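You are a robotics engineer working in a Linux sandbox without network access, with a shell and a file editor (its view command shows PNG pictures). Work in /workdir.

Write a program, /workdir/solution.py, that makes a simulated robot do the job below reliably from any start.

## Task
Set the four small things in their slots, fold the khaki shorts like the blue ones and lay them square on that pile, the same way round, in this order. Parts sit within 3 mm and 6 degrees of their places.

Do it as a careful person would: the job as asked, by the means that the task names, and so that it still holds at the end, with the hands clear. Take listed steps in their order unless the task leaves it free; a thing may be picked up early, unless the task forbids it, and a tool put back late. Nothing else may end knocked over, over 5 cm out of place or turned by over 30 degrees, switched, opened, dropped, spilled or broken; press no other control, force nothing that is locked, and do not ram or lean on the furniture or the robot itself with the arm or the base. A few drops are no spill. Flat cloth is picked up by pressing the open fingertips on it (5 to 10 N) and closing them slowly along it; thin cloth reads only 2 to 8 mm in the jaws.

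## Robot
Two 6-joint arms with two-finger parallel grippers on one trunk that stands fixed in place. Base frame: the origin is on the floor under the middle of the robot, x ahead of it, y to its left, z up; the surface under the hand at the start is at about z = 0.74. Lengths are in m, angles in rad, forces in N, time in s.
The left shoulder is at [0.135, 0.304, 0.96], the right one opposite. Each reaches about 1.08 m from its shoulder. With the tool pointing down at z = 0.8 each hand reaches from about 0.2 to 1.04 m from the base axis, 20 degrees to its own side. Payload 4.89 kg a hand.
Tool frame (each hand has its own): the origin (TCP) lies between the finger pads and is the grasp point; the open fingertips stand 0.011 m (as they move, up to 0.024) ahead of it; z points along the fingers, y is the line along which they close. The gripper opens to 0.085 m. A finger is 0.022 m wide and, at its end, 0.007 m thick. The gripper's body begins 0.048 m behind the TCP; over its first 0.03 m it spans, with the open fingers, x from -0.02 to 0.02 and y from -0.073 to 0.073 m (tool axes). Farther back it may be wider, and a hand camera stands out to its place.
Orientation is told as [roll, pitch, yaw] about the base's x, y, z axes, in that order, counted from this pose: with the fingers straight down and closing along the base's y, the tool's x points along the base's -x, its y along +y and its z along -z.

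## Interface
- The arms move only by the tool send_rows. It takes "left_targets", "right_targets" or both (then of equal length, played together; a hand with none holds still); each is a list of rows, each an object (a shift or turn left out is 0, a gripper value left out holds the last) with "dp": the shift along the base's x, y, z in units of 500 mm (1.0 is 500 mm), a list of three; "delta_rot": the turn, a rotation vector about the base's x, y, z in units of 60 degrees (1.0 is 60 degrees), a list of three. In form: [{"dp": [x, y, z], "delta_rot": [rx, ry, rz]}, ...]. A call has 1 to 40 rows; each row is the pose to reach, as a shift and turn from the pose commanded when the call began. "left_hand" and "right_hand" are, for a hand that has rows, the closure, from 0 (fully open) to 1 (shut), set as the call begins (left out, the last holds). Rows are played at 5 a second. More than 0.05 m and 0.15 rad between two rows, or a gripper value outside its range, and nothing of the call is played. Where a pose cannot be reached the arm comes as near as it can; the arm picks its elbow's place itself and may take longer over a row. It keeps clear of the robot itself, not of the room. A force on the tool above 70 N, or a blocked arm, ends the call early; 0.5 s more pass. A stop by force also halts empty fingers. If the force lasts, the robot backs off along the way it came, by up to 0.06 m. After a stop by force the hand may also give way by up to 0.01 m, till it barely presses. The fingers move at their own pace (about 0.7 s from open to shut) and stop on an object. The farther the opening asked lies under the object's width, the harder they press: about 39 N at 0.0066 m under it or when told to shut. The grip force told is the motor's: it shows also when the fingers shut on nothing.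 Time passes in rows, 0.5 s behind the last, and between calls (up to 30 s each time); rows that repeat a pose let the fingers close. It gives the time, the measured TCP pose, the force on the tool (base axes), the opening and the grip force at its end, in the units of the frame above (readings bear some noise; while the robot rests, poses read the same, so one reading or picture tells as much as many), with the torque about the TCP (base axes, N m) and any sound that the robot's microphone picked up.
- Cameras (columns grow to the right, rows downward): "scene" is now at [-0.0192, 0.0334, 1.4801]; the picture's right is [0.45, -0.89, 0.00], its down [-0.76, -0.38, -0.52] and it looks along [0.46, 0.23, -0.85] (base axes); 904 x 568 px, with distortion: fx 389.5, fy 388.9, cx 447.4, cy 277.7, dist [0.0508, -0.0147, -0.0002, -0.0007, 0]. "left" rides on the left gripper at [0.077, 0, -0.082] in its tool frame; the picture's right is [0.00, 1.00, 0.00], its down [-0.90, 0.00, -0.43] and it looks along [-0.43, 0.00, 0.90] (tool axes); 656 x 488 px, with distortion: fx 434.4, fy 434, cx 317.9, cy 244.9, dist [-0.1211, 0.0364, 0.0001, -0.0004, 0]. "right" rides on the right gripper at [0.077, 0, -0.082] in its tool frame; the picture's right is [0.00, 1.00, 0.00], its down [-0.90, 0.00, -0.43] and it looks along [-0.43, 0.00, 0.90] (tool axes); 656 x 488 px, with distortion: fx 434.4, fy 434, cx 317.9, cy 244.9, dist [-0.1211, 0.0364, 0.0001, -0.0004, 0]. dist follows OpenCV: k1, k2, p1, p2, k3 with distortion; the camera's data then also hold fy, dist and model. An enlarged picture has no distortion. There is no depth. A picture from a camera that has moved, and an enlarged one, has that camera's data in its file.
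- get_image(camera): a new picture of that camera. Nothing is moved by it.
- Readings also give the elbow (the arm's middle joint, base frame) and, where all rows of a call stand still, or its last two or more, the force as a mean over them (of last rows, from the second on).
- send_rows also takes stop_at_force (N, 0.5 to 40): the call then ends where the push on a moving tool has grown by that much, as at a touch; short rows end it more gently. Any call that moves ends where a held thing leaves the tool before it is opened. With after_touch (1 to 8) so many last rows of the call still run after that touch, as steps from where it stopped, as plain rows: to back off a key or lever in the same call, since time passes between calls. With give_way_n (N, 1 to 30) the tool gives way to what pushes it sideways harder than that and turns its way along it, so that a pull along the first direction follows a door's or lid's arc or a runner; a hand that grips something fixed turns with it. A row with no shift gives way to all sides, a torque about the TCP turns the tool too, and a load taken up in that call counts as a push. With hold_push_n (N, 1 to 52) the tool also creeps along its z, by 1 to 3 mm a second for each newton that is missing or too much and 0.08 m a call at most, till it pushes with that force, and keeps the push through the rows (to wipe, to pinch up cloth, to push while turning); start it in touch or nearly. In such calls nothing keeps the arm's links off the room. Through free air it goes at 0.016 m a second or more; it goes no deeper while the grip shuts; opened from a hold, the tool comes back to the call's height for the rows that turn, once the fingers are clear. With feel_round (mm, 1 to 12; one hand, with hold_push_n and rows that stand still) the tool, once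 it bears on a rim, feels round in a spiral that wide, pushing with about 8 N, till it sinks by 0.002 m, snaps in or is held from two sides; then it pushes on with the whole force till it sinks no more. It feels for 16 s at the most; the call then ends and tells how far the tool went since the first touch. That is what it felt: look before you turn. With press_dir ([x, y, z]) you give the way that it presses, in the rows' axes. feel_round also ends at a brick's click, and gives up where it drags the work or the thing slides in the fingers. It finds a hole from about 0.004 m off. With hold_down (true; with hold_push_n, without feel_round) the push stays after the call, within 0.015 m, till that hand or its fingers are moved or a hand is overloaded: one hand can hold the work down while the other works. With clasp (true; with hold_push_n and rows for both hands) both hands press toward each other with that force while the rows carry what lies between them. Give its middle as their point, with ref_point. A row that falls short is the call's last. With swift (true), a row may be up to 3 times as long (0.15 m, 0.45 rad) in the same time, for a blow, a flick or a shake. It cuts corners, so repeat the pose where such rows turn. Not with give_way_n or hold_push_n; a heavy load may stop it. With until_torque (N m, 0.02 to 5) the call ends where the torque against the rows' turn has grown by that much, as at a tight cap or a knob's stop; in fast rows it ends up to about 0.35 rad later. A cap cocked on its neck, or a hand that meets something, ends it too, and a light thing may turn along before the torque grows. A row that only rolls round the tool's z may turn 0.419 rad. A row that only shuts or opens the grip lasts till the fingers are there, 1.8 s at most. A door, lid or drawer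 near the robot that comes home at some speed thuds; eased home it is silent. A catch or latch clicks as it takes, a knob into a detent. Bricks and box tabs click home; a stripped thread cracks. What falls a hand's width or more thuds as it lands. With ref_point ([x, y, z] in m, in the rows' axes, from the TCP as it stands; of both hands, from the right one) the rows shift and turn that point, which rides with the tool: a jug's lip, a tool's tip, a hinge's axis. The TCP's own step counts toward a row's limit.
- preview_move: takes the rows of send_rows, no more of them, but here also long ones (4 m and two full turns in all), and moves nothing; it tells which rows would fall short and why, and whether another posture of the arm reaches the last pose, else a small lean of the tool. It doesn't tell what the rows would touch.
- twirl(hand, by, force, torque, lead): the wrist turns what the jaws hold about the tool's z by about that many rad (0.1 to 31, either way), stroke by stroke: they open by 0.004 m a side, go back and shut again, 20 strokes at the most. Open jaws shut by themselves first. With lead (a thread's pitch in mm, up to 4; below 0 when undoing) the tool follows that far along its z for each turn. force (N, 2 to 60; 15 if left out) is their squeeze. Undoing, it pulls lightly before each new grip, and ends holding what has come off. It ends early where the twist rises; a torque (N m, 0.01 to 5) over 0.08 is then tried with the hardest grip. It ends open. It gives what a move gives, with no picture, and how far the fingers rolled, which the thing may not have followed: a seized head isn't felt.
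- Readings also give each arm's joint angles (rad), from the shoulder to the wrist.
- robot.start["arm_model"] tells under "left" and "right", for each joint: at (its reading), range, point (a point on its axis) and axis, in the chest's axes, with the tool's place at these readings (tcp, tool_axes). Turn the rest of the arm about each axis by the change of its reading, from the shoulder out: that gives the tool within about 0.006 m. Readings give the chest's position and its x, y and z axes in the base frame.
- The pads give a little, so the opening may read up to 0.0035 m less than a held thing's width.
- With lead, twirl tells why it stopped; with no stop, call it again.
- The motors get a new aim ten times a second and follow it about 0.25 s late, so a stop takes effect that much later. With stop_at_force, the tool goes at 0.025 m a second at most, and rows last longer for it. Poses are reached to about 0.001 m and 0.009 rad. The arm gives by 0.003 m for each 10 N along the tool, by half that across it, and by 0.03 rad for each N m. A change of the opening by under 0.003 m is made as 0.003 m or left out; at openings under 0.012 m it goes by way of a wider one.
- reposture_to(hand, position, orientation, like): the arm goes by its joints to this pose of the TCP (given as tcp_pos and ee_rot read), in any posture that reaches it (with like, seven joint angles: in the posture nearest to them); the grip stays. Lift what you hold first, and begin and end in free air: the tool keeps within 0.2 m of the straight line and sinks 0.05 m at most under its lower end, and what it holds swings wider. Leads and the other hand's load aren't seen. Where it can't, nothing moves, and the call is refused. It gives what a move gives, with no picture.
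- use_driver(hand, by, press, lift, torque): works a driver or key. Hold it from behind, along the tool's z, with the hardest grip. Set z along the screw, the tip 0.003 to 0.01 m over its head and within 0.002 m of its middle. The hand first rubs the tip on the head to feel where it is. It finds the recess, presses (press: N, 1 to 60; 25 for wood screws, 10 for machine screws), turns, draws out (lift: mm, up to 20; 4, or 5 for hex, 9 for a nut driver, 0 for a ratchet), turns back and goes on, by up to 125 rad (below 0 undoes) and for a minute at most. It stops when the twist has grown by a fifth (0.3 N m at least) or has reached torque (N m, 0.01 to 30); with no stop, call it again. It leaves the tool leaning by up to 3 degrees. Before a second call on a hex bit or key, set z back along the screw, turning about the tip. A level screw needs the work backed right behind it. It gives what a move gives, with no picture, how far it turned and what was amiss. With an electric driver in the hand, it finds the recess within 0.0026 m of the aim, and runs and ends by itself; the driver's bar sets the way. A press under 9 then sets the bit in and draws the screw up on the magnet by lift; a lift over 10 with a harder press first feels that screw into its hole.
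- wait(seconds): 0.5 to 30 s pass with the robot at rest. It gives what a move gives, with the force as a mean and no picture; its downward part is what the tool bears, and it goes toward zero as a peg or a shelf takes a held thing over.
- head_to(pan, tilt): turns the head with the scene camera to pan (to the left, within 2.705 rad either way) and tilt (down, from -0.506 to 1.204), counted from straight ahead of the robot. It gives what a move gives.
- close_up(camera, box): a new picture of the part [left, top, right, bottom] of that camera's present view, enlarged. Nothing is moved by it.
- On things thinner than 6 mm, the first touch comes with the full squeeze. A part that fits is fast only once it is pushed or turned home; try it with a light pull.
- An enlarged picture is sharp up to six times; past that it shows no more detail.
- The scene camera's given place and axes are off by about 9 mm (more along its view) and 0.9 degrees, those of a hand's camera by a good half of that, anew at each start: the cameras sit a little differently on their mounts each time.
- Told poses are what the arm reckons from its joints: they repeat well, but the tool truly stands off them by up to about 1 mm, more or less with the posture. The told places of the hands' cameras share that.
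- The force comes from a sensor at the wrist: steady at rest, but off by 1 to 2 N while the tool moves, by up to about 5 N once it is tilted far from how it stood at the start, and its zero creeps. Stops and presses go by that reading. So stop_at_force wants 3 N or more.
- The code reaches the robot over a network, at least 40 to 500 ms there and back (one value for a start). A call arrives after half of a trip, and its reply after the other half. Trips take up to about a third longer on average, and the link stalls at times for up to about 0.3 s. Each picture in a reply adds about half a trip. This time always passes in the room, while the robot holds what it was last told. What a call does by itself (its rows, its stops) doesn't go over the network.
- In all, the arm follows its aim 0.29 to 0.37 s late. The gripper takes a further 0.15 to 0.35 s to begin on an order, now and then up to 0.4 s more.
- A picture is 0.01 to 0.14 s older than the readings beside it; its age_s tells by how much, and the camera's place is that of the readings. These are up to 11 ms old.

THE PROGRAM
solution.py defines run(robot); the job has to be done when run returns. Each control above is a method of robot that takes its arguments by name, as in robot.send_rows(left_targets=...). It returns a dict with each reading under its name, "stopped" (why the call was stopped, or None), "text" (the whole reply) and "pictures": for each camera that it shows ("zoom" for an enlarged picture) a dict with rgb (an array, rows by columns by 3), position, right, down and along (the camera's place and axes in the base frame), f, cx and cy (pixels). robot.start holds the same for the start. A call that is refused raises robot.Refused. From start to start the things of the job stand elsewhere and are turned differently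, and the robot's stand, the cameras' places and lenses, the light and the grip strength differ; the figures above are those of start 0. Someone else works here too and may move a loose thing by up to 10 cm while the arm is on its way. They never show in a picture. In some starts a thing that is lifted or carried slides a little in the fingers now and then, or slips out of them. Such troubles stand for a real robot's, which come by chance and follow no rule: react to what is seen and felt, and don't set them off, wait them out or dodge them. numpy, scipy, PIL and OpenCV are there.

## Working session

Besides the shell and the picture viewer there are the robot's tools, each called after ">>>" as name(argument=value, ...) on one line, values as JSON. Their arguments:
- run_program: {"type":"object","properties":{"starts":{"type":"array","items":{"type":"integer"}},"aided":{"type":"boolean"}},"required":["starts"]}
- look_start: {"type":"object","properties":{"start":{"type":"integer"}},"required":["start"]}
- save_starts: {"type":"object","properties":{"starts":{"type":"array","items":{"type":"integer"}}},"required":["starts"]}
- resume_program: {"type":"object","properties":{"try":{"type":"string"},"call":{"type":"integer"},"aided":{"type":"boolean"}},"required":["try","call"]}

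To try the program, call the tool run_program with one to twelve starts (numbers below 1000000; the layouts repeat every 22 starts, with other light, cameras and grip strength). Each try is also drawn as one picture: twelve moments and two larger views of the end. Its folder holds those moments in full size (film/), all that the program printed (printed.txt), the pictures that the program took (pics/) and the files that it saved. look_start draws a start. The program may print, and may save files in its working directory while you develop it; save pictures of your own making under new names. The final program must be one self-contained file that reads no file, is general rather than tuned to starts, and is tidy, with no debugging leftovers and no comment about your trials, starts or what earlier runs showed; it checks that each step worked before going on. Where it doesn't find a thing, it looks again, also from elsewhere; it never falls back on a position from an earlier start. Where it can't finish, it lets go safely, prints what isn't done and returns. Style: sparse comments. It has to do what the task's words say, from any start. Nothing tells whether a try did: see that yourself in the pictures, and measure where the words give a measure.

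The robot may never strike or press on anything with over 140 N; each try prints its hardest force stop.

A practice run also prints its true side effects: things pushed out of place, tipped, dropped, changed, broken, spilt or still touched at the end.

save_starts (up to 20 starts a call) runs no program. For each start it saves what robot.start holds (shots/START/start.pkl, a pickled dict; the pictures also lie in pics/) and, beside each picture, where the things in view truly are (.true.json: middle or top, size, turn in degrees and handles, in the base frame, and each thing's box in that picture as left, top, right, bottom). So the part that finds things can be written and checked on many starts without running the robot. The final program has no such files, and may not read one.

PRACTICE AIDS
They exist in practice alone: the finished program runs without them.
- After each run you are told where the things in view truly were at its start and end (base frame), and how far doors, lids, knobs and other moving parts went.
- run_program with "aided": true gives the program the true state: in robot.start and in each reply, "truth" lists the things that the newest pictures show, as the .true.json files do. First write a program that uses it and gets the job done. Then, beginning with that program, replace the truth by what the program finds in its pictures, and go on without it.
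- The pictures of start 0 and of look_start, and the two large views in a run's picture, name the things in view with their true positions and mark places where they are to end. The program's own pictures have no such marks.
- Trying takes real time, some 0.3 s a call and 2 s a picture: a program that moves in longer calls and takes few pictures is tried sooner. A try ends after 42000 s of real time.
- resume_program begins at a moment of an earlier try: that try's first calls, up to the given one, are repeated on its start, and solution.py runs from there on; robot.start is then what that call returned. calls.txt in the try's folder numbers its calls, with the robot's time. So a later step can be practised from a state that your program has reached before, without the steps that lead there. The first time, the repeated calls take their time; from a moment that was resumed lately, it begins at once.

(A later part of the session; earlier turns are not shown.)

```bash
cd /workdir; wc -l src/*.py; cat src/a_core.py
```

```text
  225 src/a_core.py
   79 src/b_vision.py
  180 src/c_partsee.py
  253 src/d_parts.py
  147 src/e_clothsee.py
  545 src/f_shorts.py
   38 src/m_dev1.py
   20 src/m_final.py
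   57 src/m_ghost.py
    4 src/m_none.py
   10 src/m_parts.py
   27 src/m_prev.py
   19 src/z_dev.py
 1604 total
"""Seats four small parts in their caddy, then folds the khaki shorts and lays them on the blue pile."""
from itertools import product

import cv2
import numpy as np
from scipy.ndimage import label
from scipy.optimize import least_squares
from scipy.spatial.transform import Rotation as Rot

HANDS = ("left", "right")
SIDE = {"left": 1, "right": -1}
OTHER = {"left": "right", "right": "left"}
SHOULDER = {"left": np.array([0.06, 0.42, 0.96]), "right": np.array([0.06, -0.42, 0.96])}
DOWN = np.diag([-1.0, 1.0, -1.0])
UP = np.array([0.0, 0.0, 1.0])
LENS = np.array([0.077, 0, -0.082])
LENS_AXES = np.array([[0, -0.902, -0.431], [1, 0, 0], [0, -0.431, 0.902]])
FAST = dict(step=0.12, swing=0.36)
TABLE = 0.74


class Trouble(Exception):
    pass


# ---------------------------------------------------------------- geometry

def unit(v):
    return np.asarray(v) / np.linalg.norm(v)


def rot2(a):
    return np.array([[np.cos(a), -np.sin(a)], [np.sin(a), np.cos(a)]])


def heading(v):
    return np.arctan2(v[1], v[0])


def at(xy, z):
    return np.array([xy[0], xy[1], z])


def turn(v):
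    return Rot.from_rotvec(v).as_matrix()


def spin(a):
    return turn([0, 0, a])


def rotvec(R):
    return Rot.from_matrix(R).as_rotvec()


def angle(Ra, Rb):
    return np.linalg.norm(rotvec(Rb @ Ra.T))


def blend(Ra, Rb, s):
    return turn(rotvec(Rb @ Ra.T) * s) @ Ra


def beyond(a, b, rows):
    """Whether two poses lie farther apart than so many plain rows."""
    return np.linalg.norm(b[0] - a[0]) > 0.05 * rows or angle(a[1], b[1]) > 0.15 * rows


def aim(azimuth, tilt=0.0, roll=0.0):
    """Tool axes with the fingers tilted from straight down toward an azimuth."""
    return spin(azimuth) @ turn([0, -tilt, 0]) @ DOWN @ spin(roll)


def fingertip(width):
    return np.interp(width, [0.02, 0.043, 0.06, 0.075, 0.085], [0.025, 0.0235, 0.0205, 0.016, 0.012])


def closure(width):
    return float(np.clip(1 - width / 0.085, 0, 1))


def posture(h, p, R):
    """The arm's stretch (0.817 at most), azimuth and last joint's angle at a pose."""
    w = np.asarray(p) - 0.242 * R[:, 2] - SHOULDER[h]
    azimuth = heading(w) + SIDE[h] * np.arcsin(min(1, 0.134 / np.hypot(w[0], w[1])))
    axis = unit(np.cross(R[:, 2], [-np.sin(azimuth), np.cos(azimuth), 1e-6]))
    w = w - 0.1 * axis
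    return np.hypot(w[:2] @ rot2(azimuth)[:, 0], w[2]), azimuth, np.arctan2(np.cross(axis, R[:, 0]) @ R[:, 2], -axis @ R[:, 0])


def outward(azimuth, a):
    return turn(a * np.array([np.sin(azimuth), -np.cos(azimuth), 0]))


def leaned(h, p, R):
    """R, leaned outward as far as the arm needs to reach p."""
    azimuth = posture(h, p, R)[1]
    return min((outward(azimuth, a) @ R for a in np.arange(0, 1.5, 0.04)), key=lambda Q: max(0.8, posture(h, p, Q)[0]))


def pitched(h, p, R):
    """R, turned about the line along which the jaws close as far as the arm needs to reach p."""
    return min((R @ turn([0, a, 0]) for a in sorted(np.arange(-0.8, 0.81, 0.04), key=abs)), key=lambda Q: max(0.8, posture(h, p, Q)[0]))


def nearest(h, p, R, limit=0.803):
    """The pose, leaned and then drawn in toward the shoulder till the arm reaches it."""
    Q = leaned(h, p, R)
    while posture(h, p, Q)[0] > limit:
        p = p - 0.002 * unit(at(p - SHOULDER[h], 0))
    return p, Q


def reaches(h, p, R):
    stretch, _, wrist = posture(h, p, R)
    return 0.2 < stretch <= 0.803 and abs(wrist) < 2.8


def eye(h, target, distance, swivel=0.0, slant=0.44):
    """A pose from which the hand's camera looks at a point."""
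    azimuth = heading(target - SHOULDER[h])
    poses = []
    for a in np.arange(0, 1.2, 0.04):
        R = outward(azimuth, a) @ aim(azimuth + swivel, slant - 0.44)
        poses.append((target - R @ (LENS + distance * LENS_AXES[:, 2]), R))
    return min(poses, key=lambda pose: max(0.79, posture(h, *pose)[0]))


def parked(h):
    return np.array([0.42, 0.6 * SIDE[h], 1.13]), aim(0.3 * SIDE[h])


# ---------------------------------------------------------------- the robot

class Bot:
    def __init__(self, robot):
        self.robot = robot
        self.state = dict(robot.start)
        self.pose = {h: self.measured(h) for h in HANDS}
        self.mount = {camera: np.zeros(6) for camera in HANDS + ("scene",)}

    def measured(self, h):
        return np.array(self.state[h + "_tcp_pos"], float), Rot.from_euler("xyz", self.state[h + "_ee_rot"]).as_matrix() @ DOWN

    def width(self, h):
        return self.state[h + "_width"]

    def call(self, name, **args):
        try:
            self.state.update(getattr(self.robot, name)(**args))
        except self.robot.Refused as refusal:
            self.state["stopped"] = f"refused: {refusal}"
        return self.state

    def look(self, camera):
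        view = View(self.call("get_image", camera=camera)["pictures"][camera], self.mount[camera])
        if camera in HANDS:
            view.hidden = jaws(view, self.width(camera))
        trace(self, "pic", camera)  # dev
        return view

    def rows(self, h, start, goal, step, swing, least=1):
        """Poses from start to goal; a long roll goes the way that the last joint allows."""
        (p, R), (q, Q) = start, goal
        a, b = posture(h, p, R)[2], posture(h, q, Q)[2]
        if abs(b - a) < 2.5:
            a = b = 0
        R, Q = R @ spin(a), Q @ spin(b)
        n = int(max(least, np.ceil(max(np.linalg.norm(q - p) / step, (angle(R, Q) + abs(b - a)) / swing) - 1e-6)))
        return [(p + (q - p) * s, blend(R, Q, s) @ spin(-a - (b - a) * s)) for s in np.arange(1, n + 1) / n]

    def move(self, *stops, step=0.045, swing=0.14, rows=1, rest=0, grip=None, **options):
        """Takes the hands through the stops, each a dict of poses. Returns why it was stopped, if it was."""
        paths = {h: [self.pose[h]] for h in HANDS if h in stops[0]}
        for stop in stops:
            legs = lambda n: {h: self.rows(h, paths[h][-1], stop[h], step, swing, n) for h in paths}
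            for h, leg in legs(max(map(len, legs(stop.get("rows", rows)).values()))).items():
                paths[h] += leg
        return self.play({h: path[1:] + path[-1:] * rest for h, path in paths.items()}, grip, **options)

    def row(self, h, p, R):
        p0, R0 = self.pose[h]
        return {"dp": ((p - p0) / 0.5).tolist(), "delta_rot": (rotvec(R @ R0.T) / (np.pi / 3)).tolist()}

    def preview(self, *stops):
        return self.robot.preview_move(**{h + "_targets": [self.row(h, *stop[h]) for stop in stops] for h in stops[0]})["text"]

    def clear(self, h, p, R):
        """Whether the arm gets to a pose without meeting the robot itself."""
        return "would meet" not in self.preview({h: (p, R @ spin(posture(h, p, R)[2]))})

    def play(self, paths, grip=None, **options):
        """Sends the rows. A row that falls short ends a call; if it was nearly reached, the rest is sent anew."""
        stopped, detours = None, 0
        while all(paths.values()) and not stopped:
            count = min(next((i for i, (_, R) in enumerate(path[:40]) if angle(self.pose[h][1], R) > 2.8), min(len(path), 40)) for h, path in paths.items())
            args = {h + "_hand": closure(width) for h, width in (grip or {}).items()}
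            for h, path in paths.items():
                args[h + "_targets"] = [self.row(h, *pose) for pose in path[:count]]
                if any(beyond(a, b, 0.98) for a, b in zip([self.pose[h]] + path, path[:count])):
                    args["swift"] = True
            stopped = self.call("send_rows", **args, **options)["stopped"]
            got = {h: self.measured(h) for h in paths}
            misses = np.max([[max(np.linalg.norm(p - got[h][0]), 0.1 * angle(R, got[h][1])) for p, R in path[:count]] for h, path in paths.items()], 0)
            arrived = misses[-1] < 0.008 and not stopped and "hold_push_n" not in options
            self.pose.update({h: path[count - 1] for h, path in paths.items()} if arrived else got)
            if not (arrived or stopped or options):
                count, stopped = 1 + misses.argmin(), "out of reach" if misses.min() > 0.04 else None
                trace(self, "ASTRAY", count, len(misses), misses.min(), self.state["text"][self.state["text"].find("short") - 30:][:200].replace("\n", " "))  # dev
            elif "short" in self.state["text"].replace("shorts", ""): trace(self, "SHORT", self.state["text"][self.state["text"].find("short") - 30:][:200].replace("\n", " "))  # dev
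            if stopped and "stop_at_force" not in options: trace(self, "STOPPED", stopped)  # dev
            paths, grip = {h: path[count:] for h, path in paths.items()}, None
            if detours < 3 and any(path and beyond(self.pose[h], path[0], 2.9) for h, path in paths.items()):
                paths = {h: self.rows(h, self.pose[h], path[0], 1, 9, 2) + path[1:] for h, path in paths.items()}
                detours += 1
        return stopped

    def go(self, h, *poses, grip=None, **options):
        return self.move(*({h: pose} for pose in poses), grip=None if grip is None else {h: grip}, **options)

    def shifted(self, h, by):
        return self.pose[h][0] + by, self.pose[h][1]

    def jaw(self, h, width, **options):
        return self.go(h, self.pose[h], grip=width, rows=3, **options)
```

```bash
cd /workdir; sed -n 1,420p src/f_shorts.py
```

```text
# ---------------------------------------------------------------- the shorts

# heading of the folded shorts' diagonal toward the corner where the crease meets the centre fold
DIAGONAL = 2.31
# the waistband's way (ahead of the crease, height, tilt) while the legs are laid down
LEGS = [(0.33, 0.55), (0.05, 0.375), (-0.04, 0.315, -0.15), (-0.11, 0.26, -0.3)]
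# seconds after which no new attempt is begun
PATIENCE = 760


def level(h, p, roll=0.0, tilt=1.57):
    """A pose with the fingers pointing forward and inward."""
    return np.array(p, float), aim(-0.7 * SIDE[h], tilt, SIDE[h] * roll)


def beside(h):
    return level(h, [0.52, 0.26 * SIDE[h], 1.08], 0, 1.3)


def tip_at(h, p, R):
    """A pose that puts the shut fingers' tips at a point, leaned as far as the arm needs."""
    return nearest(h, p - 0.024 * leaned(h, p, R)[:, 2], R, 0.812)


def across(v):
    return np.array([-v[1], v[0]])


def tow(start, first, goal, last):
    """A way, within the left arm's reach, for a corner that draws a sheet behind it like a trailer, and the sheet's headings.

    It has to suit a limp sheet and a stiff one alike, so it turns early and ends nearly straight."""
    def way(p):
        courses, step = np.interp(np.linspace(0, 1, 24), np.linspace(0, 1, 7), p[1:]), p[0] / 24
        headings = [np.full(2, first)]
        for course in courses:
            hitch = course - headings[-1]
            headings.append(headings[-1] + step * np.sin(hitch) / np.interp(abs(hitch), [0.1, 0.5], [1, V["limp"]]) / V["lengths"])
        return start + step * np.cumsum(np.c_[np.cos(courses), np.sin(courses)], 0), np.array(headings[1:]), courses

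    def misfit(p):
        places, headings, courses = way(p)
        beyond = np.linalg.norm(places - SHOULDER["left"][:2], axis=1) - 1.08
        return np.r_[1000 * (places[-1] - goal), 50 * (headings[-1] - last), np.linspace(0.6, 1.5, 24) * (courses - headings.mean(1)), 0.5 * np.diff(p[1:]), 300 * np.maximum(beyond, 0)]
    places, headings, _ = way(least_squares(misfit, np.r_[np.linalg.norm(goal - start), np.full(7, heading(goal - start))], max_nfev=30).x)
    return np.vstack([start, places]), np.r_[first, headings.mean(1)]


class Shorts:
    """Opens the heap out in the air, halves it on the bench, folds it by laying it down and draws it onto the pile."""

    def __init__(self, bot, kit):
        self.bot, self.kit = bot, kit
        self.middle = kit.world([-0.078, 0], BOARD)[:2]
        self.front = kit.world([kit.edge, 0], 0)[0]
        self.board = np.array([kit.world([x, y], z) for x in (-0.233, 0.077) for y in (-0.12, 0.12) for z in (TABLE, RIM + 0.01)])
        self.top = np.array([np.clip(self.front + 0.07, 0.62, 0.73), 0, 1.64])
        self.pile = self.rolls = self.apart = None
        self.drop = 0.435
        self.last = self.middle + [0, 0.45]
        self.begun = bot.state["clock"] if bot else 0
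        self.front_up = True

    # -- looking

    def overhead(self, h, xy, height, swivels=(0, 1.3, -1.3, 2.4, -2.4)):
        b = self.bot
        now = posture(h, *b.pose[h])[2]
        poses = [eye(h, at(xy, TABLE), height, swivel, 0) for swivel in swivels]
        cost = lambda pose: np.arccos(min(1, -(pose[1] @ LENS_AXES[:, 2])[2])) + 0.07 * abs(posture(h, *pose)[2] - now) + (not reaches(h, *pose))
        b.go(h, min(poses, key=cost), grip=0.085, **FAST)
        return b.look(h)

    def cloth(self, view, low=TABLE + 0.003, high=TABLE + 0.012):
        return Patch(view, biggest(khaki(view, self.board)), low, high)

    def find_pile(self):
        for offset in ((0.05, 0.88), (0.05, 0.5), (0.1, 1.25), (0.4, 0.85), (0.05, 0.1)):
            xy = self.middle + offset
            for _ in range(3):
                view = self.overhead("left", xy, 0.5)
                patch = Patch(view, biggest(blue(view)), TABLE + 0.004, PILE_TOP)
                if patch.area < 0.01:
                    break
                place, error = patch.fit(np.arange(8) * np.pi / 4)
                trace(self.bot, "pile", place, error, patch.area, patch.whole)  # dev
                if error < 0.009 and abs(patch.area - 0.068) < 0.012 and np.linalg.norm(patch.middle - xy) < 0.12:
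                    self.pile = np.array([*place[:2], heading(rot2(place[2])[:, 0])])
                    return
                xy = patch.middle
        raise Trouble("the blue pile wasn't found")

    def find(self):
        for xy in [self.last] + [self.middle + offset for offset in ((-0.05, -0.28), (0, 0.45), (0.05, 0.88), (0.1, 0), (0.4, 0.45))]:
            for _ in range(3):
                patch = self.cloth(self.overhead(V["first"], xy, 0.48), TABLE + 0.003, TABLE + 0.03)
                if patch.area < 0.008:
                    break
                if np.linalg.norm(patch.middle - xy) < 0.1:
                    return patch
                xy = patch.middle
        raise Trouble("the khaki shorts weren't found")

    # -- gripping

    def holds(self, h, least=0.0008):
        return least < self.bot.width(h) < 0.02

    def check(self, *hands):
        if not all(map(self.holds, hands)):
            raise Trouble("the cloth isn't in the fingers")

    def bring(self, *stops, **options):
        """A move of hands that hold the cloth."""
        stopped = self.bot.move(*stops, **options)
        if stopped:
            raise Trouble(stopped)
        self.check(*stops[0].keys() - {"rows"})

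    def pinch(self, h, xy, R, width, z=TABLE):
        b = self.bot
        p = at(xy, z) - fingertip(width) * R[:, 2]
        b.go(h, (p + 0.07 * UP, R), (p + 0.03 * UP, R), grip=width, rest=1, **FAST)
        b.go(h, (p - 0.008 * UP, R), stop_at_force=4)
        trace(b, "touch", h); peek(b, h)  # dev
        b.go(h, b.pose[h], grip=0, rows=3, hold_push_n=8, press_dir=[0, 0, -1])
        trace(b, "pinch", h)  # dev
        self.last = np.array(xy)
        self.check(h)

    def let_go(self, *hands, width=0.04, rise=0.0):
        b = self.bot
        b.move({**{h: b.pose[h] for h in hands}, "rows": 4}, {h: b.shifted(h, rise * UP - 0.07 * b.pose[h][1][:, 2]) for h in hands}, grip={h: width for h in hands}, step=0.03)

    def stroke_off(self, way, *hands, height=0.011):
        """Lets go, and strokes the pinched edge flat with the trailing finger."""
        b, width, stops = self.bot, 0.06, [{}, {}, {}]
        for h in hands:
            p, R = b.pose[h]
            end, R = nearest(h, at(p[:2] + V["stroke"] * way, TABLE + 0.06), R)
            tips = np.array([[x, y, fingertip(width)] for x in (-0.011, 0.011) for y in (-width / 2, width / 2)]) @ R.T
            z = TABLE + height - tips[:, 2].min()
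            for stop, q in zip(stops, (at(p, z), at(end, z), at(end, z + 0.06))):
                stop[h] = q, R
        b.move({**{h: b.pose[h] for h in hands}, "rows": 4}, {**stops[0], "rows": 2}, {**stops[1], "rows": 5}, stops[2], grip={h: width for h in hands})

    def hoist(self, h):
        """Takes the cloth straight up, then to the middle, where the other hand can get at it."""
        b = self.bot
        p, R = b.pose[h]
        stops = [{h: nearest(h, at([max(p[0], self.front + 0.08), p[1]], 1.3), R, 0.78), "rows": 7}] if p[2] < 1.2 else []
        self.bring(*stops, {h: level(h, self.top, 1.57), "rows": 14}, **FAST)
        b.go(OTHER[h], beside(OTHER[h]), grip=0.085, **FAST)
        trace(b, "hoisted", h)  # dev

    def withdraw(self, h):
        if np.linalg.norm(self.bot.pose[h][0] - parked(h)[0]) > 0.01:
            self.let_go(h, width=0.085, rise=0.05)
            self.bot.go(h, parked(h), **FAST)

    def regain(self):
        """Returns a hand that has the cloth, with the other one free."""
        holder = next(filter(self.holds, HANDS), None)
        for h in HANDS:
            if h != holder:
                self.withdraw(h)
        return holder or self.pick_up()

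    def pick_up(self):
        b, h, patch = self.bot, V["first"], self.find()
        inside = grid(patch.middle, (0.2, 0.2), 0, 0.015)[..., :2].reshape(-1, 2)
        far = np.linalg.norm(inside - SHOULDER[h][:2], axis=1)
        over_board = box_distance(inside - self.middle, np.array([0.145, 0.11])) < 0.04
        depth = -polygon_distance(inside, patch.ring[::3])
        xy = inside[(np.minimum(depth, 0.06) - 0.1 * np.linalg.norm(inside - patch.middle, axis=1) - np.maximum(far - 0.95, 0) * 0.5 - 0.05 * over_board).argmax()]
        R = pitched(h, at(xy, 0.81), aim(heading(xy - SHOULDER[h][:2])))
        on_pile = self.pile is not None and polygon_distance((xy - self.pile[:2]) @ rot2(self.pile[2]), FOLDED) < 0.03
        trace(b, "found", h, xy, patch.area, patch.middle)  # dev
        if patch.area < 0.055 and not on_pile:
            b.go(h, (at(xy, TABLE + 0.19), R), (at(xy, TABLE + 0.085), R), **FAST)
            b.jaw(h, 0, rest=1)
            trace(b, "grabbed", h)  # dev
        if not self.holds(h):
            self.pinch(h, xy, R, 0.06, RIM + 0.02 if on_pile or box_distance(xy - self.middle, np.array([0.145, 0.11])) < 0.04 else TABLE + 0.008)
        return h

    # -- in the air

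    def silhouette(self, x):
        """The hanging cloth as the head sees it, on an upright plane: a mask indexed by y and z, and its points."""
        view = self.bot.look("scene")
        X = np.stack(np.meshgrid(x, np.arange(-0.4, 0.401, 0.005), np.arange(0.85, 1.5, 0.005), indexing="ij"), -1)[0]
        return biggest(view.sample(X, khaki(view, self.board)), (abs(X[..., 1]) < 0.2) & (X[..., 2] > 1.15)) > 0, X

    def take_tip(self, h):
        """Takes the lowest corner of the cloth that hangs from the other hand."""
        b, axis = self.bot, self.top + [0.015, -0.01 * SIDE[OTHER[h]], 0]
        mask, X = self.silhouette(axis[0])
        if mask.sum() < 100:
            raise Trouble("no cloth hangs from the hand")
        height = max(0.97, X[mask][:, 2].min() + 0.02)
        for attempt in range(5):
            groups = []
            for azimuth in (1.3, 0.45):
                R = aim(-SIDE[h] * azimuth, 1.13)
                b.go(h, (at(axis, height) - R @ (LENS + 0.3 * LENS_AXES[:, 2]), R), grip=0.085, **FAST)
                groups.append([(view, khaki(view, self.board)) for view in [b.look(h) for _ in range(3)]])
            tip = hanging_tip(groups, axis, height, 0.028)
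            trace(b, "tip", h, tip, height)  # dev
            if tip is None:
                height = max(0.95, height + (-0.08, 0.16)[attempt % 2])
                continue
            for tilt in (1.57, 1.43, 1.3):
                R, under = level(h, tip, 0, tilt)[1], tip - 0.062 * UP
                way = [{h: (p, R)} for p in (under - 0.11 * R[:, 2], under, tip)]
                if "short" not in b.preview(*way):
                    break
            b.move(way[0], way[1], {**way[2], "rows": 3}, **FAST)
            b.jaw(h, 0, rest=1)
            trace(b, "took", h, tilt); peek(b, h)  # dev
            if self.holds(h, 0.0014):
                return
            b.move(way[2], way[1], way[0], grip={h: 0.085}, rows=2, **FAST)
            self.check(OTHER[h])
            height = tip[2]
        raise Trouble("the hanging corner couldn't be caught")

    def wheel(self, upper, lower, sweep, length, middle, ends):
        """Swings the two hands about their middle, the upper one out to its own side."""
        b = self.bot
        (p, R), (q, Q) = b.pose[upper], b.pose[lower]
        start, stops = np.linalg.norm(p - q), []
        for s in np.arange(1, 15) / 14:
            arm = (start + (length - start) * min(1, 2.5 * s) - 0.03 * np.sin(np.pi * s)) / 2 * np.array([0, SIDE[upper] * np.sin(sweep * s), np.cos(sweep * s)])
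            arm += (1 - s) * (p - q - start * UP) / 2
            centre = (1 - s) * (p + q) / 2 + s * middle
            stops.append({upper: (centre + arm, blend(R, ends[upper], s)), lower: (centre - arm, blend(Q, ends[lower], s))})
        self.bring(*stops, **FAST)

    def swap(self, upper):
        """Brings the lower hand to the top; the upper one lets go at the bottom."""
        b, lower = self.bot, OTHER[upper]
        length = min(0.42, 0.9 * np.linalg.norm(b.pose[upper][0] - b.pose[lower][0]))
        middle = self.top - length / 2 * np.array([0, 0.24 * SIDE[lower], 0.97])
        self.wheel(upper, lower, 2.9, length, middle, {upper: level(upper, middle, 0, 0.9)[1], lower: level(lower, middle, 1.57)[1]})
        away = b.shifted(upper, [0, 0.05 * SIDE[upper], 0] - 0.14 * b.pose[upper][1][:, 2])
        b.move({upper: b.pose[upper], "rows": 4}, {upper: away, "rows": 3}, {upper: beside(upper)}, grip={upper: 0.085}, **FAST)
        trace(b, "swapped", lower)  # dev
        self.check(lower)

    def spread(self, upper):
        """Holds the cloth out between the hands. Returns None if it hangs evenly from both hems, else the hand to keep it."""
        b, lower = self.bot, OTHER[upper]
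        length = np.linalg.norm(b.pose[upper][0] - b.pose[lower][0])
        middle = self.top - [0.04, 0, 0.09]
        self.wheel(upper, lower, np.pi / 2, min(0.62, length - 0.025), middle, {h: aim(0, 0.9, 1.57 * SIDE[h]) for h in HANDS})
        mask, X = self.silhouette(middle[0])
        if mask.sum() < 100:
            raise Trouble("no cloth hangs from the hands")
        P = X[mask]
        bottom = P[P[:, 2] < P[:, 2].min() + 0.07]
        side, drop = bottom[:, 1].mean(), middle[2] - bottom[:, 2].mean() + 0.03
        trace(b, "spread", length, np.ptp(bottom[:, 1]), side, drop)  # dev
        if np.ptp(bottom[:, 1]) > 0.27 and abs(side) < 0.075 and drop > 0.36:
            self.drop = np.clip(drop, 0.41, 0.46)
            return None
        return "right" if side > 0 else "left"

    def take_hems(self, holder):
        """Goes from lowest corner to lowest corner till each hand has the outer corner of a hem."""
        b = self.bot
        self.hoist(holder)
        for attempt in range(6):
            self.take_tip(OTHER[holder])
            if attempt in (0, 3) or np.linalg.norm(b.pose["left"][0] - b.pose["right"][0]) < 0.58:
                self.swap(holder)
                holder = OTHER[holder]
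                continue
            holder = self.spread(holder)
            if holder is None:
                return
            other = OTHER[holder]
            b.move({holder: level(holder, self.top + [0, 0.05 * SIDE[holder], 0], 1.57), other: level(other, self.top + [-0.04, 0.25 * SIDE[other], -0.39], 0, 0.9)}, rows=10, **FAST)
            self.let_go(other, width=0.085)
            b.move({holder: level(holder, self.top, 1.57), other: beside(other)}, rows=7, **FAST)
            self.check(holder)
        raise Trouble("the hems weren't found")

    # -- on the bench

    def lay_out(self):
        """Drags the shorts out flat beside the board, the waistband toward the robot and within the right arm's reach."""
        b = self.bot
        x = max(self.front + 0.06, min(0.54, 0.62 - 0.8 * self.middle[1]))
        y = np.clip(np.sqrt(max(0, 0.915 ** 2 - (x - 0.055) ** 2)) - 0.236, self.middle[1] + 0.34, self.middle[1] + 0.41)
        start, span = max(x - 0.19, self.front + 0.015, 0.325), b.pose["left"][0][1] - b.pose["right"][0][1]

        def both(height):
            lying = self.drop - height
            tilt = np.interp(lying, [0, 0.17], [0.25 * (start > 0.38), 0.88])
            middle = np.array([np.interp(lying, [0, 0.17, 0.24, 0.38], [start, x + 0.225, x + 0.31, x + 0.37]), np.interp(lying, [0.17, 0.33], [y, self.middle[1] + 0.41]), TABLE + height])
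            poses = {}
            for h, roll in zip(HANDS, (1.2, -1.57)):
                p = middle + [0, SIDE[h] * (span - np.interp(height, [0.07, 0.2], [0.04, 0])) / 2, 0]
                R = aim(0.5 * tilt, tilt, 0.5 * tilt + roll)
                axes = lambda: leaned(h, p, R) if lying < 0.17 else R
                while posture(h, p, axes())[0] > 0.803 and p[0] > 0.3:
                    p[0] -= 0.008
                poses[h] = p, axes()
            return poses
        self.bring({**both(self.drop + 0.06), "rows": 14}, rest=3, **FAST)
        self.last = np.array([x + 0.07, y])
        b.move(*map(both, np.linspace(self.drop, 0.07, 12)), step=0.04)
        self.let_go(*HANDS, width=0.06, rise=0.08)
        b.go("right", (at([0.45, y - 0.5], 1.05), aim(0.6, 0.6)), **FAST)
        trace(b, "laid", x, y)  # dev

    def halve(self):
        """Lays the waistband's left end on its right one. Returns the doubled band's folded end and open end."""
        b, h = self.bot, "left"
        for _ in range(2):
            patch = self.cloth(self.overhead(h, self.last, 0.48, [-heading(self.last - SHOULDER[h][:2])]), TABLE + 0.002, TABLE + 0.005)
            left, right, error = patch.waistband(0) if patch.area > 0.05 else (None, None, 1)
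            trace(b, "waistband", left, right, error, patch.area)  # dev
            if left is not None and right is not None:
                break
            self.last = self.last + [0.08, 0]
        if left is None or right is None or error > 0.014 or not 0.33 < np.linalg.norm(right - left) < 0.4:
            raise Trouble("the waistband doesn't lie flat")
        u = unit(right - left)
        v = across(u)
        self.front_up = patch.front_up((left + right) / 2, v)
        trace(b, "face", self.front_up, patch.dip)  # dev
        if not self.front_up and self.spent() < PATIENCE:
            # lifted by this corner, they come down the other way up
            self.pinch(h, right + 0.033 * v, aim(heading(v)), 0.044)
            raise Trouble("the shorts lie face down")
        start, end = left + 0.033 * v, right - V["short"] * u + (0.033 + V["back"]) * v
        self.pinch(h, start, aim(heading(v)), 0.044)
        radius = np.linalg.norm(end - start) / 2
        arc = lambda t: at(start + (end - start) * (1 - np.cos(t)) / 2 + 0.51 * radius * np.sin(t) * v, TABLE + 0.029 + 0.6 * radius * np.sin(t) + 0.012 * t / np.pi)
        self.bring(*({h: (arc(t), aim(heading(v)))} for t in np.linspace(0, np.pi, 17)[1:]))
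        trace(b, "halved"); peek(b, h)  # dev
        self.stroke_off(u, h, height=V["wipe"])
        middle = (left + right) / 2
        patch = self.cloth(self.overhead(h, middle + 0.1 * v + 0.09 * u, 0.38, [heading(v) - heading(middle - SHOULDER[h][:2])]), TABLE + 0.003, TABLE + 0.008)
        ends = [patch.corner(middle, u, v), patch.corner(right, -u, v)] if patch.area > 0.02 else [None]
        trace(b, "doubled", *ends, middle, right)  # dev
        if any(end is None for end in ends) or not 0.14 < np.linalg.norm(ends[1] - ends[0]) < 0.225:
            raise Trouble("the waistband isn't folded in half")
        return ends

    def take_pair(self, yaw, grips, width, thickest=0.02):
        """Pinches two corners from outside; a grip is a place, the way inward (from yaw) and the hand's roll.

        A thick wad in the right hand shows that the upper layer has bunched up without the lower one."""
        b = self.bot
        b.go("left", nearest("left", at(grips["left"][0] + rot2(yaw) @ [0, 0.12], 1.0), aim(yaw, 0, grips["left"][2] - grips["left"][1])), **FAST)
        for h in ("right", "left"):
            xy, inward, roll = grips[h]
            R = pitched(h, at(xy, 0.83), aim(yaw + inward, 0.17, roll))
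            self.pinch(h, xy, R, width)
            if h == "right" and b.width(h) > thickest:
                self.let_go(h, width=width + 0.01)
                self.pinch(h, xy + V["deeper"] * rot2(yaw + inward)[:, 0], R, width + 0.01)
            b.go(h, b.shifted(h, 0.01 * UP))
        self.rolls = {h: roll - inward for h, (_, inward, roll) in grips.items()}
        self.apart = np.linalg.norm((b.pose["left"][0] - b.pose["right"][0])[:2])

    def bar(self, p, yaw, tilt=0.0, sag=0.0):
        """Poses of both hands with an edge between them, the left one at p and the right one lower by the angle sag."""
        frame = spin(yaw) @ turn([sag, 0, 0])
        poses = {h: (p - frame[:, 1] * self.apart * (h == "right"), frame @ aim(0, tilt, self.rolls[h])) for h in HANDS}
        inward = max((nearest(h, q, R)[0] - q for h, (q, R) in poses.items()), key=np.linalg.norm)
        return {h: (q + inward, leaned(h, q + inward, R)) for h, (q, R) in poses.items()}

    def tauten(self, p, yaw, most):
        b = self.bot
        self.apart = min(self.apart + 0.025, most)
        b.move(self.bar(p, yaw), step=0.002, stop_at_force=4)
        self.apart = np.linalg.norm(b.pose["left"][0] - b.pose["right"][0]) - V["slack"]
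        self.check(*HANDS)

    def take_band(self, fold, ends):
        """Lifts the shorts by both ends of the doubled waistband."""
        b = self.bot
        u = unit(ends - fold)
        v = across(u)
        self.take_pair(heading(v), {"left": (fold + 0.018 * u + V["edge"] * v, 0, 1.57), "right": (ends - V["inset"] * u + V["edge"] * v, 0, -1.57)}, 0.048, V["thickest"])
        top = np.array([max(self.front + 0.05, min(fold[0] + 0.1, 0.62)), min(fold[1], 0.36), 1.29])
        self.bring(self.bar(at((fold + top[:2]) / 2 + [0.05, 0], 1.05), heading(v) / 2), self.bar(top, 0), step=0.04)
        self.tauten(top, 0, 0.17)
        trace(b, "hanging", self.apart); peek(b, "scene")  # dev

    def laying(self, corner, yaw, x, z, tilt=0.0):
        """The hands' poses over a site. Hanging, the flared legs swing toward the centre fold, which a slant makes up for."""
        share = np.clip((z - 0.27) / 0.1, 0, 1)
        return self.bar(at(corner + rot2(yaw) @ [x, -0.018 - z * V["skew"] * share], TABLE + z), yaw - V["skew"] * share, tilt, V["sag"] * share)

    def site(self):
        """Where the crease is to meet the centre fold, and the fold's heading: left of the board if both arms get there."""
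        yaw = -0.785
        corners = [self.middle + offset for offset in ((0.315, 0.375), (0.33, 0.325), (0.345, 0.28))]
        corners = [corner for corner in corners if np.linalg.norm(corner + rot2(yaw) @ [-0.11, -0.17] - SHOULDER["right"][:2]) < V["site"]]
        if not corners:
            return np.array([max(0.5, self.front + 0.028), self.middle[1] - (0.147 if self.front > 0.47 else 0.16)]), 0.0
        clear = lambda corner: "would meet" not in self.bot.preview(*(self.laying(corner, yaw, *way) for way in LEGS))
        return next(filter(clear, corners), corners[-1]), yaw

    def fold(self):
        """Lays the legs down, then the waist back over them."""
        b = self.bot
        corner, yaw = self.site()
        stop = lambda way: self.laying(corner, yaw, *way)
        self.bring({**stop(LEGS[0]), "rows": 14}, rest=3, **FAST)
        trace(b, "over site", corner - self.middle, yaw); peek(b, "scene")  # dev
        first = (b.pose["left"][0][:2] - corner) @ rot2(yaw)[:, 0]
        self.bring(*map(stop, [*np.linspace((first, LEGS[0][1]), LEGS[1], 5)[1:], *LEGS[2:]]), step=0.035)
```

```bash
cd /workdir; sed -n 420,560p src/f_shorts.py; cat src/m_dev1.py src/m_final.py src/z_dev.py
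```

```text
        self.bring(*map(stop, [*np.linspace((first, LEGS[0][1]), LEGS[1], 5)[1:], *LEGS[2:]]), step=0.035)
        trace(b, "legs", first); peek(b, "scene")  # dev
        self.last = corner + rot2(yaw) @ [0.136, -0.15]
        self.bring(*map(stop, ((0, 0.255), (0.11, 0.21), (0.195, 0.125), (V["end"], 0.045))), step=0.035)
        self.stroke_off(rot2(yaw)[:, 0], *HANDS, height=V["wipe2"])
        b.go("right", b.shifted("right", [-0.05, -0.1, 0.15]), parked("right"), grip=0.085, **FAST)
        return yaw

    def pack(self, yaw, ground, slack):
        """Outline and place of the folded shorts, if they are smooth and in shape."""
        patch = self.cloth(self.overhead("left", self.last, 0.46), ground + 0.003, ground + 0.013)
        if patch.area < 0.03:
            raise Trouble("the folded shorts weren't seen")
        patch.points = patch.points[patch.points[:, 1] > self.middle[1] - 0.39]
        place, error = patch.fit([yaw])
        out = polygon_distance(patch.local(place), FOLDED)
        trace(self.bot, "pack", place, error, np.ptp(patch.local(place), axis=0) - np.ptp(FOLDED, axis=0), out.max(), out.min(), patch.creased(place, ground + 0.025), patch.whole)  # dev
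        if max(1.4 * out.max(), -0.7 * out.min()) > slack or patch.creased(place, ground + 0.025) > 0.03:
            raise Trouble("the fold came out untidy")
        return patch, place

    def landing(self, yaw):
        y = self.middle[1] + 0.32
        x = min(self.middle[0] + 0.12, SHOULDER["right"][0] + np.sqrt(1.04 ** 2 - (y - SHOULDER["right"][1]) ** 2))
        way = (0.31, 0.36), (0.31, 0.3), (0.25, 0.255), (0.17, 0.195), (0.08, 0.125), (0, 0.055)
        return [self.bar(at([x, y] + rot2(yaw) @ [back, self.apart], TABLE + z), yaw) for back, z in way]

    def ferry(self, patch, place, grip):
        """Carries the folded shorts over the board, hanging from both ends of the crease; the left hand keeps its hold."""
        b, xy = self.bot, patch.local(place)
        y = FOLDED[-1, 1] + 0.04
        end = place[:2] + rot2(place[2]) @ [xy[np.argsort(abs(xy[:, 1] - y) + (xy[:, 0] > 0))[:5], 0].mean() + 0.02, y]
        end[0] = max(end[0], self.front + 0.035)
        yaw = heading(across(end - grip[0]))
        self.take_pair(yaw, {"left": grip, "right": (end, 0, -1.57)}, 0.06)
        start = b.pose["left"][0][:2]
        top = at(start + rot2(yaw) @ [0.14, 0], TABLE + 0.36)
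        self.bring(self.bar(at(start + rot2(yaw) @ [0.05, 0], TABLE + 0.17), yaw), self.bar(top, yaw), step=0.04)
        self.tauten(top, yaw, 0.235)
        trace(b, "pack up", self.apart); peek(b, "scene")  # dev
        yaw = next((yaw for yaw in (-0.85, -0.7) if "would meet" not in b.preview(*self.landing(yaw))), -0.55)
        first, *rest = self.landing(yaw)
        self.bring({**first, "rows": 14}, rest=3, **FAST)
        self.bring(*rest, step=0.035)
        trace(b, "landed", yaw); peek(b, "scene")  # dev
        self.let_go("right", rise=0.04)
        b.go("right", b.shifted("right", [-0.1, -0.2, 0.1]), parked("right"), grip=0.085, **FAST)
        return yaw

    def carry(self, patch, place):
        """Draws the folded shorts onto the pile by their thickest corner."""
        b, h, yaw = self.bot, "left", place[2]
        corner, out = place[:2] + rot2(yaw) @ FOLDED[0], rot2(yaw + DIAGONAL)[:, 0]
        xy = corner + (((patch.points - corner) @ out).max() - 0.02) * out
        if place[1] < self.middle[1] - 0.1:
            yaw = self.ferry(patch, place, (xy, DIAGONAL - np.pi, -1.57))
        else:
            self.pinch(h, xy, pitched(h, at(xy, 0.83), aim(yaw + DIAGONAL - np.pi, 0.17, -1.57)), 0.06)
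        start, last = b.pose[h][0] + 0.024 * b.pose[h][1][:, 2], self.pile[2] + DIAGONAL
        goal = self.pile[:2] + rot2(self.pile[2]) @ FOLDED[0] - V["pull"] * rot2(last)[:, 0]
        places, headings = tow(start[:2], yaw + DIAGONAL, goal, last + V["over"])
        heights = np.interp(np.linspace(0, 1, len(places)), [0, 0.15, 0.7, 1], [start[2], PILE_TOP + V["low"], PILE_TOP + V["low"], PILE_TOP + 0.02])
        tilts = 0.6 * np.clip((1.05 - np.linalg.norm(places - SHOULDER[h][:2], axis=1)) / 0.1, 0.15, 1)
        stops = [{h: tip_at(h, at(xy, z), aim(ahead + np.pi, tilt, -1.57))} for xy, z, ahead, tilt in zip(places, heights, headings, tilts)][1:]
        self.bring(*stops, step=0.04)
        trace(b, "drawn", goal, headings[-1] - last); peek(b, h)  # dev
        self.let_go(h, width=0.035, rise=0.03)
        self.last = self.pile[:2]

    def check_stack(self, slack):
        patch, place = self.pack(self.pile[2], PILE_TOP, slack)
        xy = patch.local(self.pile)
        edges = np.r_[xy.min(0) - FOLDED.min(0), xy.max(0) - FOLDED.max(0)]
        size = np.ptp(patch.local(place), axis=0) - np.ptp(FOLDED, axis=0)
        X = grid(self.pile, (0.28, 0.28), TABLE + 0.015, 0.004)
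        showing = (X[patch.view.sample(X, blue(patch.view)) > 0, :2] - self.pile[:2]) @ rot2(self.pile[2])
        stray = (polygon_distance(showing, FOLDED) > 0.02).sum() * 0.004 ** 2
        trace(self.bot, "edges", edges, place - self.pile, stray)  # dev
        if V["force"].pop() if V["force"] else False: raise Trouble("forced")  # dev
        if abs(np.r_[edges, size]).max() > slack or abs(place[2] - self.pile[2]) > 4 * slack or stray > 0.001:
            raise Trouble("the shorts don't lie square on the pile")

    def put_down(self):
        """Sets what the hands hold down on the free part of the bench, and parks them."""
        b = self.bot
        for h in ("right", "left"):
            p, R = b.pose[h]
            if self.holds(h) and not self.holds(OTHER[h]) and p[2] > 0.95:
                self.withdraw(OTHER[h])
                self.last = np.array([max(0.55, self.front + 0.17), self.middle[1] + (0.42 if h == "left" else -0.27)])
                b.go(h, nearest(h, at(p, max(p[2], 1.5)), R, 0.78), nearest(h, at(self.last, 1.5), aim(0, 0.9, SIDE[h]), 0.78), rows=7, rest=3, **FAST)
                b.go(h, nearest(h, at(self.last, 0.86), aim(0, 0.3, SIDE[h])), rows=12, **FAST)
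            self.withdraw(h)

    def spent(self):
        return self.bot.state["clock"] - self.begun

    def attempt(self):
        self.bot.call("head_to", pan=0, tilt=0.35)
        self.take_hems(self.regain())
        self.lay_out()
        self.take_band(*self.halve())
        yaw = self.fold()
        self.find_pile()
        slack = np.interp(self.spent(), [200, PATIENCE], [0.022, 0.026])
        self.carry(*self.pack(yaw, TABLE, slack + (0.003 if self.spent() < PATIENCE else 0.02)))
        self.check_stack(slack)

    def stack(self):
        """Starts over whenever a check fails, for as long as there is time. Returns what is amiss in the end, if anything."""
        while True:
            try:
                self.attempt()
                amiss = None if self.front_up else "they are folded with their front outward"
                break
            except Trouble as trouble:
                amiss = str(trouble)
                trace(self.bot, "TROUBLE", amiss)  # dev
                if self.spent() > PATIENCE:
                    break
        self.put_down()
        return amiss


V = dict(short=0.02, back=-0.011, wipe=0.013, wipe2=0.015, stroke=0.06, inset=0.028, edge=0.021, slack=0.002, site=1.01, sag=0.2, skew=0.22, end=0.24, pull=0.038, low=0.05,
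         limp=0.5, lengths=np.array([0.22, 0.32]), first="left", thickest=0.0078, deeper=0.003, over=0.02, force=[])


def job(robot):
    bot = Bot(robot)
    kit, amiss = Kit(bot), "the small things come first"
    try:
        kit.survey()
        kit.seat_all()
    except Trouble as trouble:
        print(f"Stopped: {trouble}.")
    if kit.done == set(PARTS):
        amiss = Shorts(bot, kit).stack()
        kit.verify()
        kit.seat_all()
    for h in HANDS:
        bot.go(h, bot.shifted(h, 0.05 * UP), parked(h), grip=0.085, **FAST)
    for name in sorted(set(PARTS) - kit.done):
        print(f"Not done: the {name} isn't in its slot.")
    if amiss:
        print(f"Not done: the shorts aren't neatly on the pile ({amiss}).")


VARIANTS = {197: dict(first="right"), 183: dict(force=[1]), 189: dict(force=[1]), 182: dict(edge=.018, back=-.014), 194: dict(edge=.018, back=-.014)}


def run(robot):
    dev_open(); V.update(VARIANTS.get(dev_start(), {}))
    init, stack = Shorts.__init__, Shorts.stack
    def timed(self):
        LIMIT[0] = self.begun + 425; trace(self.bot, "done", self.kit.done)
        r = stack(self); LIMIT[0] = 1e9; trace(self.bot, "END", r); return r
    Shorts.stack = timed
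    try:
        job(robot)
    except TimeoutError:
        print("cap")
    except Exception:
        LOG[0].write(traceback.format_exc()); print(traceback.format_exc()[-120:])


def run(robot):
    bot = Bot(robot)
    kit, amiss = Kit(bot), "the small things come first"
    try:
        kit.survey()
        kit.seat_all()
    except Trouble as trouble:
        print(f"Stopped: {trouble}.")
    if kit.done == set(PARTS):
        amiss = Shorts(bot, kit).stack()
        kit.verify()
        kit.seat_all()
    for h in HANDS:
        bot.go(h, bot.shifted(h, 0.05 * UP), parked(h), grip=0.085, **FAST)
    for name in sorted(set(PARTS) - kit.done):
        print(f"Not done: the {name} isn't in its slot.")
    if amiss:
        print(f"Not done: the shorts aren't neatly on the pile ({amiss}).")


import json, os, time, traceback
LIMIT = [1e9]; LOG = [None]; T0 = time.time()
def trace(b, *a):
    if LOG[0] is None: return
    if b.state['clock'] > LIMIT[0]: raise TimeoutError
    s = b.state; r = lambda v, n=3: np.round(v, n).tolist()
    f = lambda v: r(v, 4) if isinstance(v, (np.ndarray, float, np.floating)) else v
    if a[0] == "pic":
        LOG[1].write(json.dumps(dict(t=s["clock"], cam=a[1], mount=b.mount[a[1]].tolist(), truth=s.get("truth"), **{k: s[k] for k in s if k.endswith(("_tcp_pos", "_ee_rot", "_width", "_force"))})) + "\n"); LOG[1].flush(); return
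    print(f"[{s['clock']:.1f}|{time.time() - T0:.0f}]", *map(f, a), "| L", r(s["left_tcp_pos"]), r(s["left_force"], 1), s["left_width"], "R", r(s["right_tcp_pos"]), r(s["right_force"], 1), s["right_width"], (s["stopped"] or "")[:90], file=LOG[0], flush=True)
def dev_open():
    LOG[:] = open("log.txt", "w"), open("pics.jsonl", "w")
def dev_start():
    return int(os.getcwd().split("start")[-1])
PEEK = [True]
def peek(b, cam):
    if PEEK[0]: b.look(cam)
```

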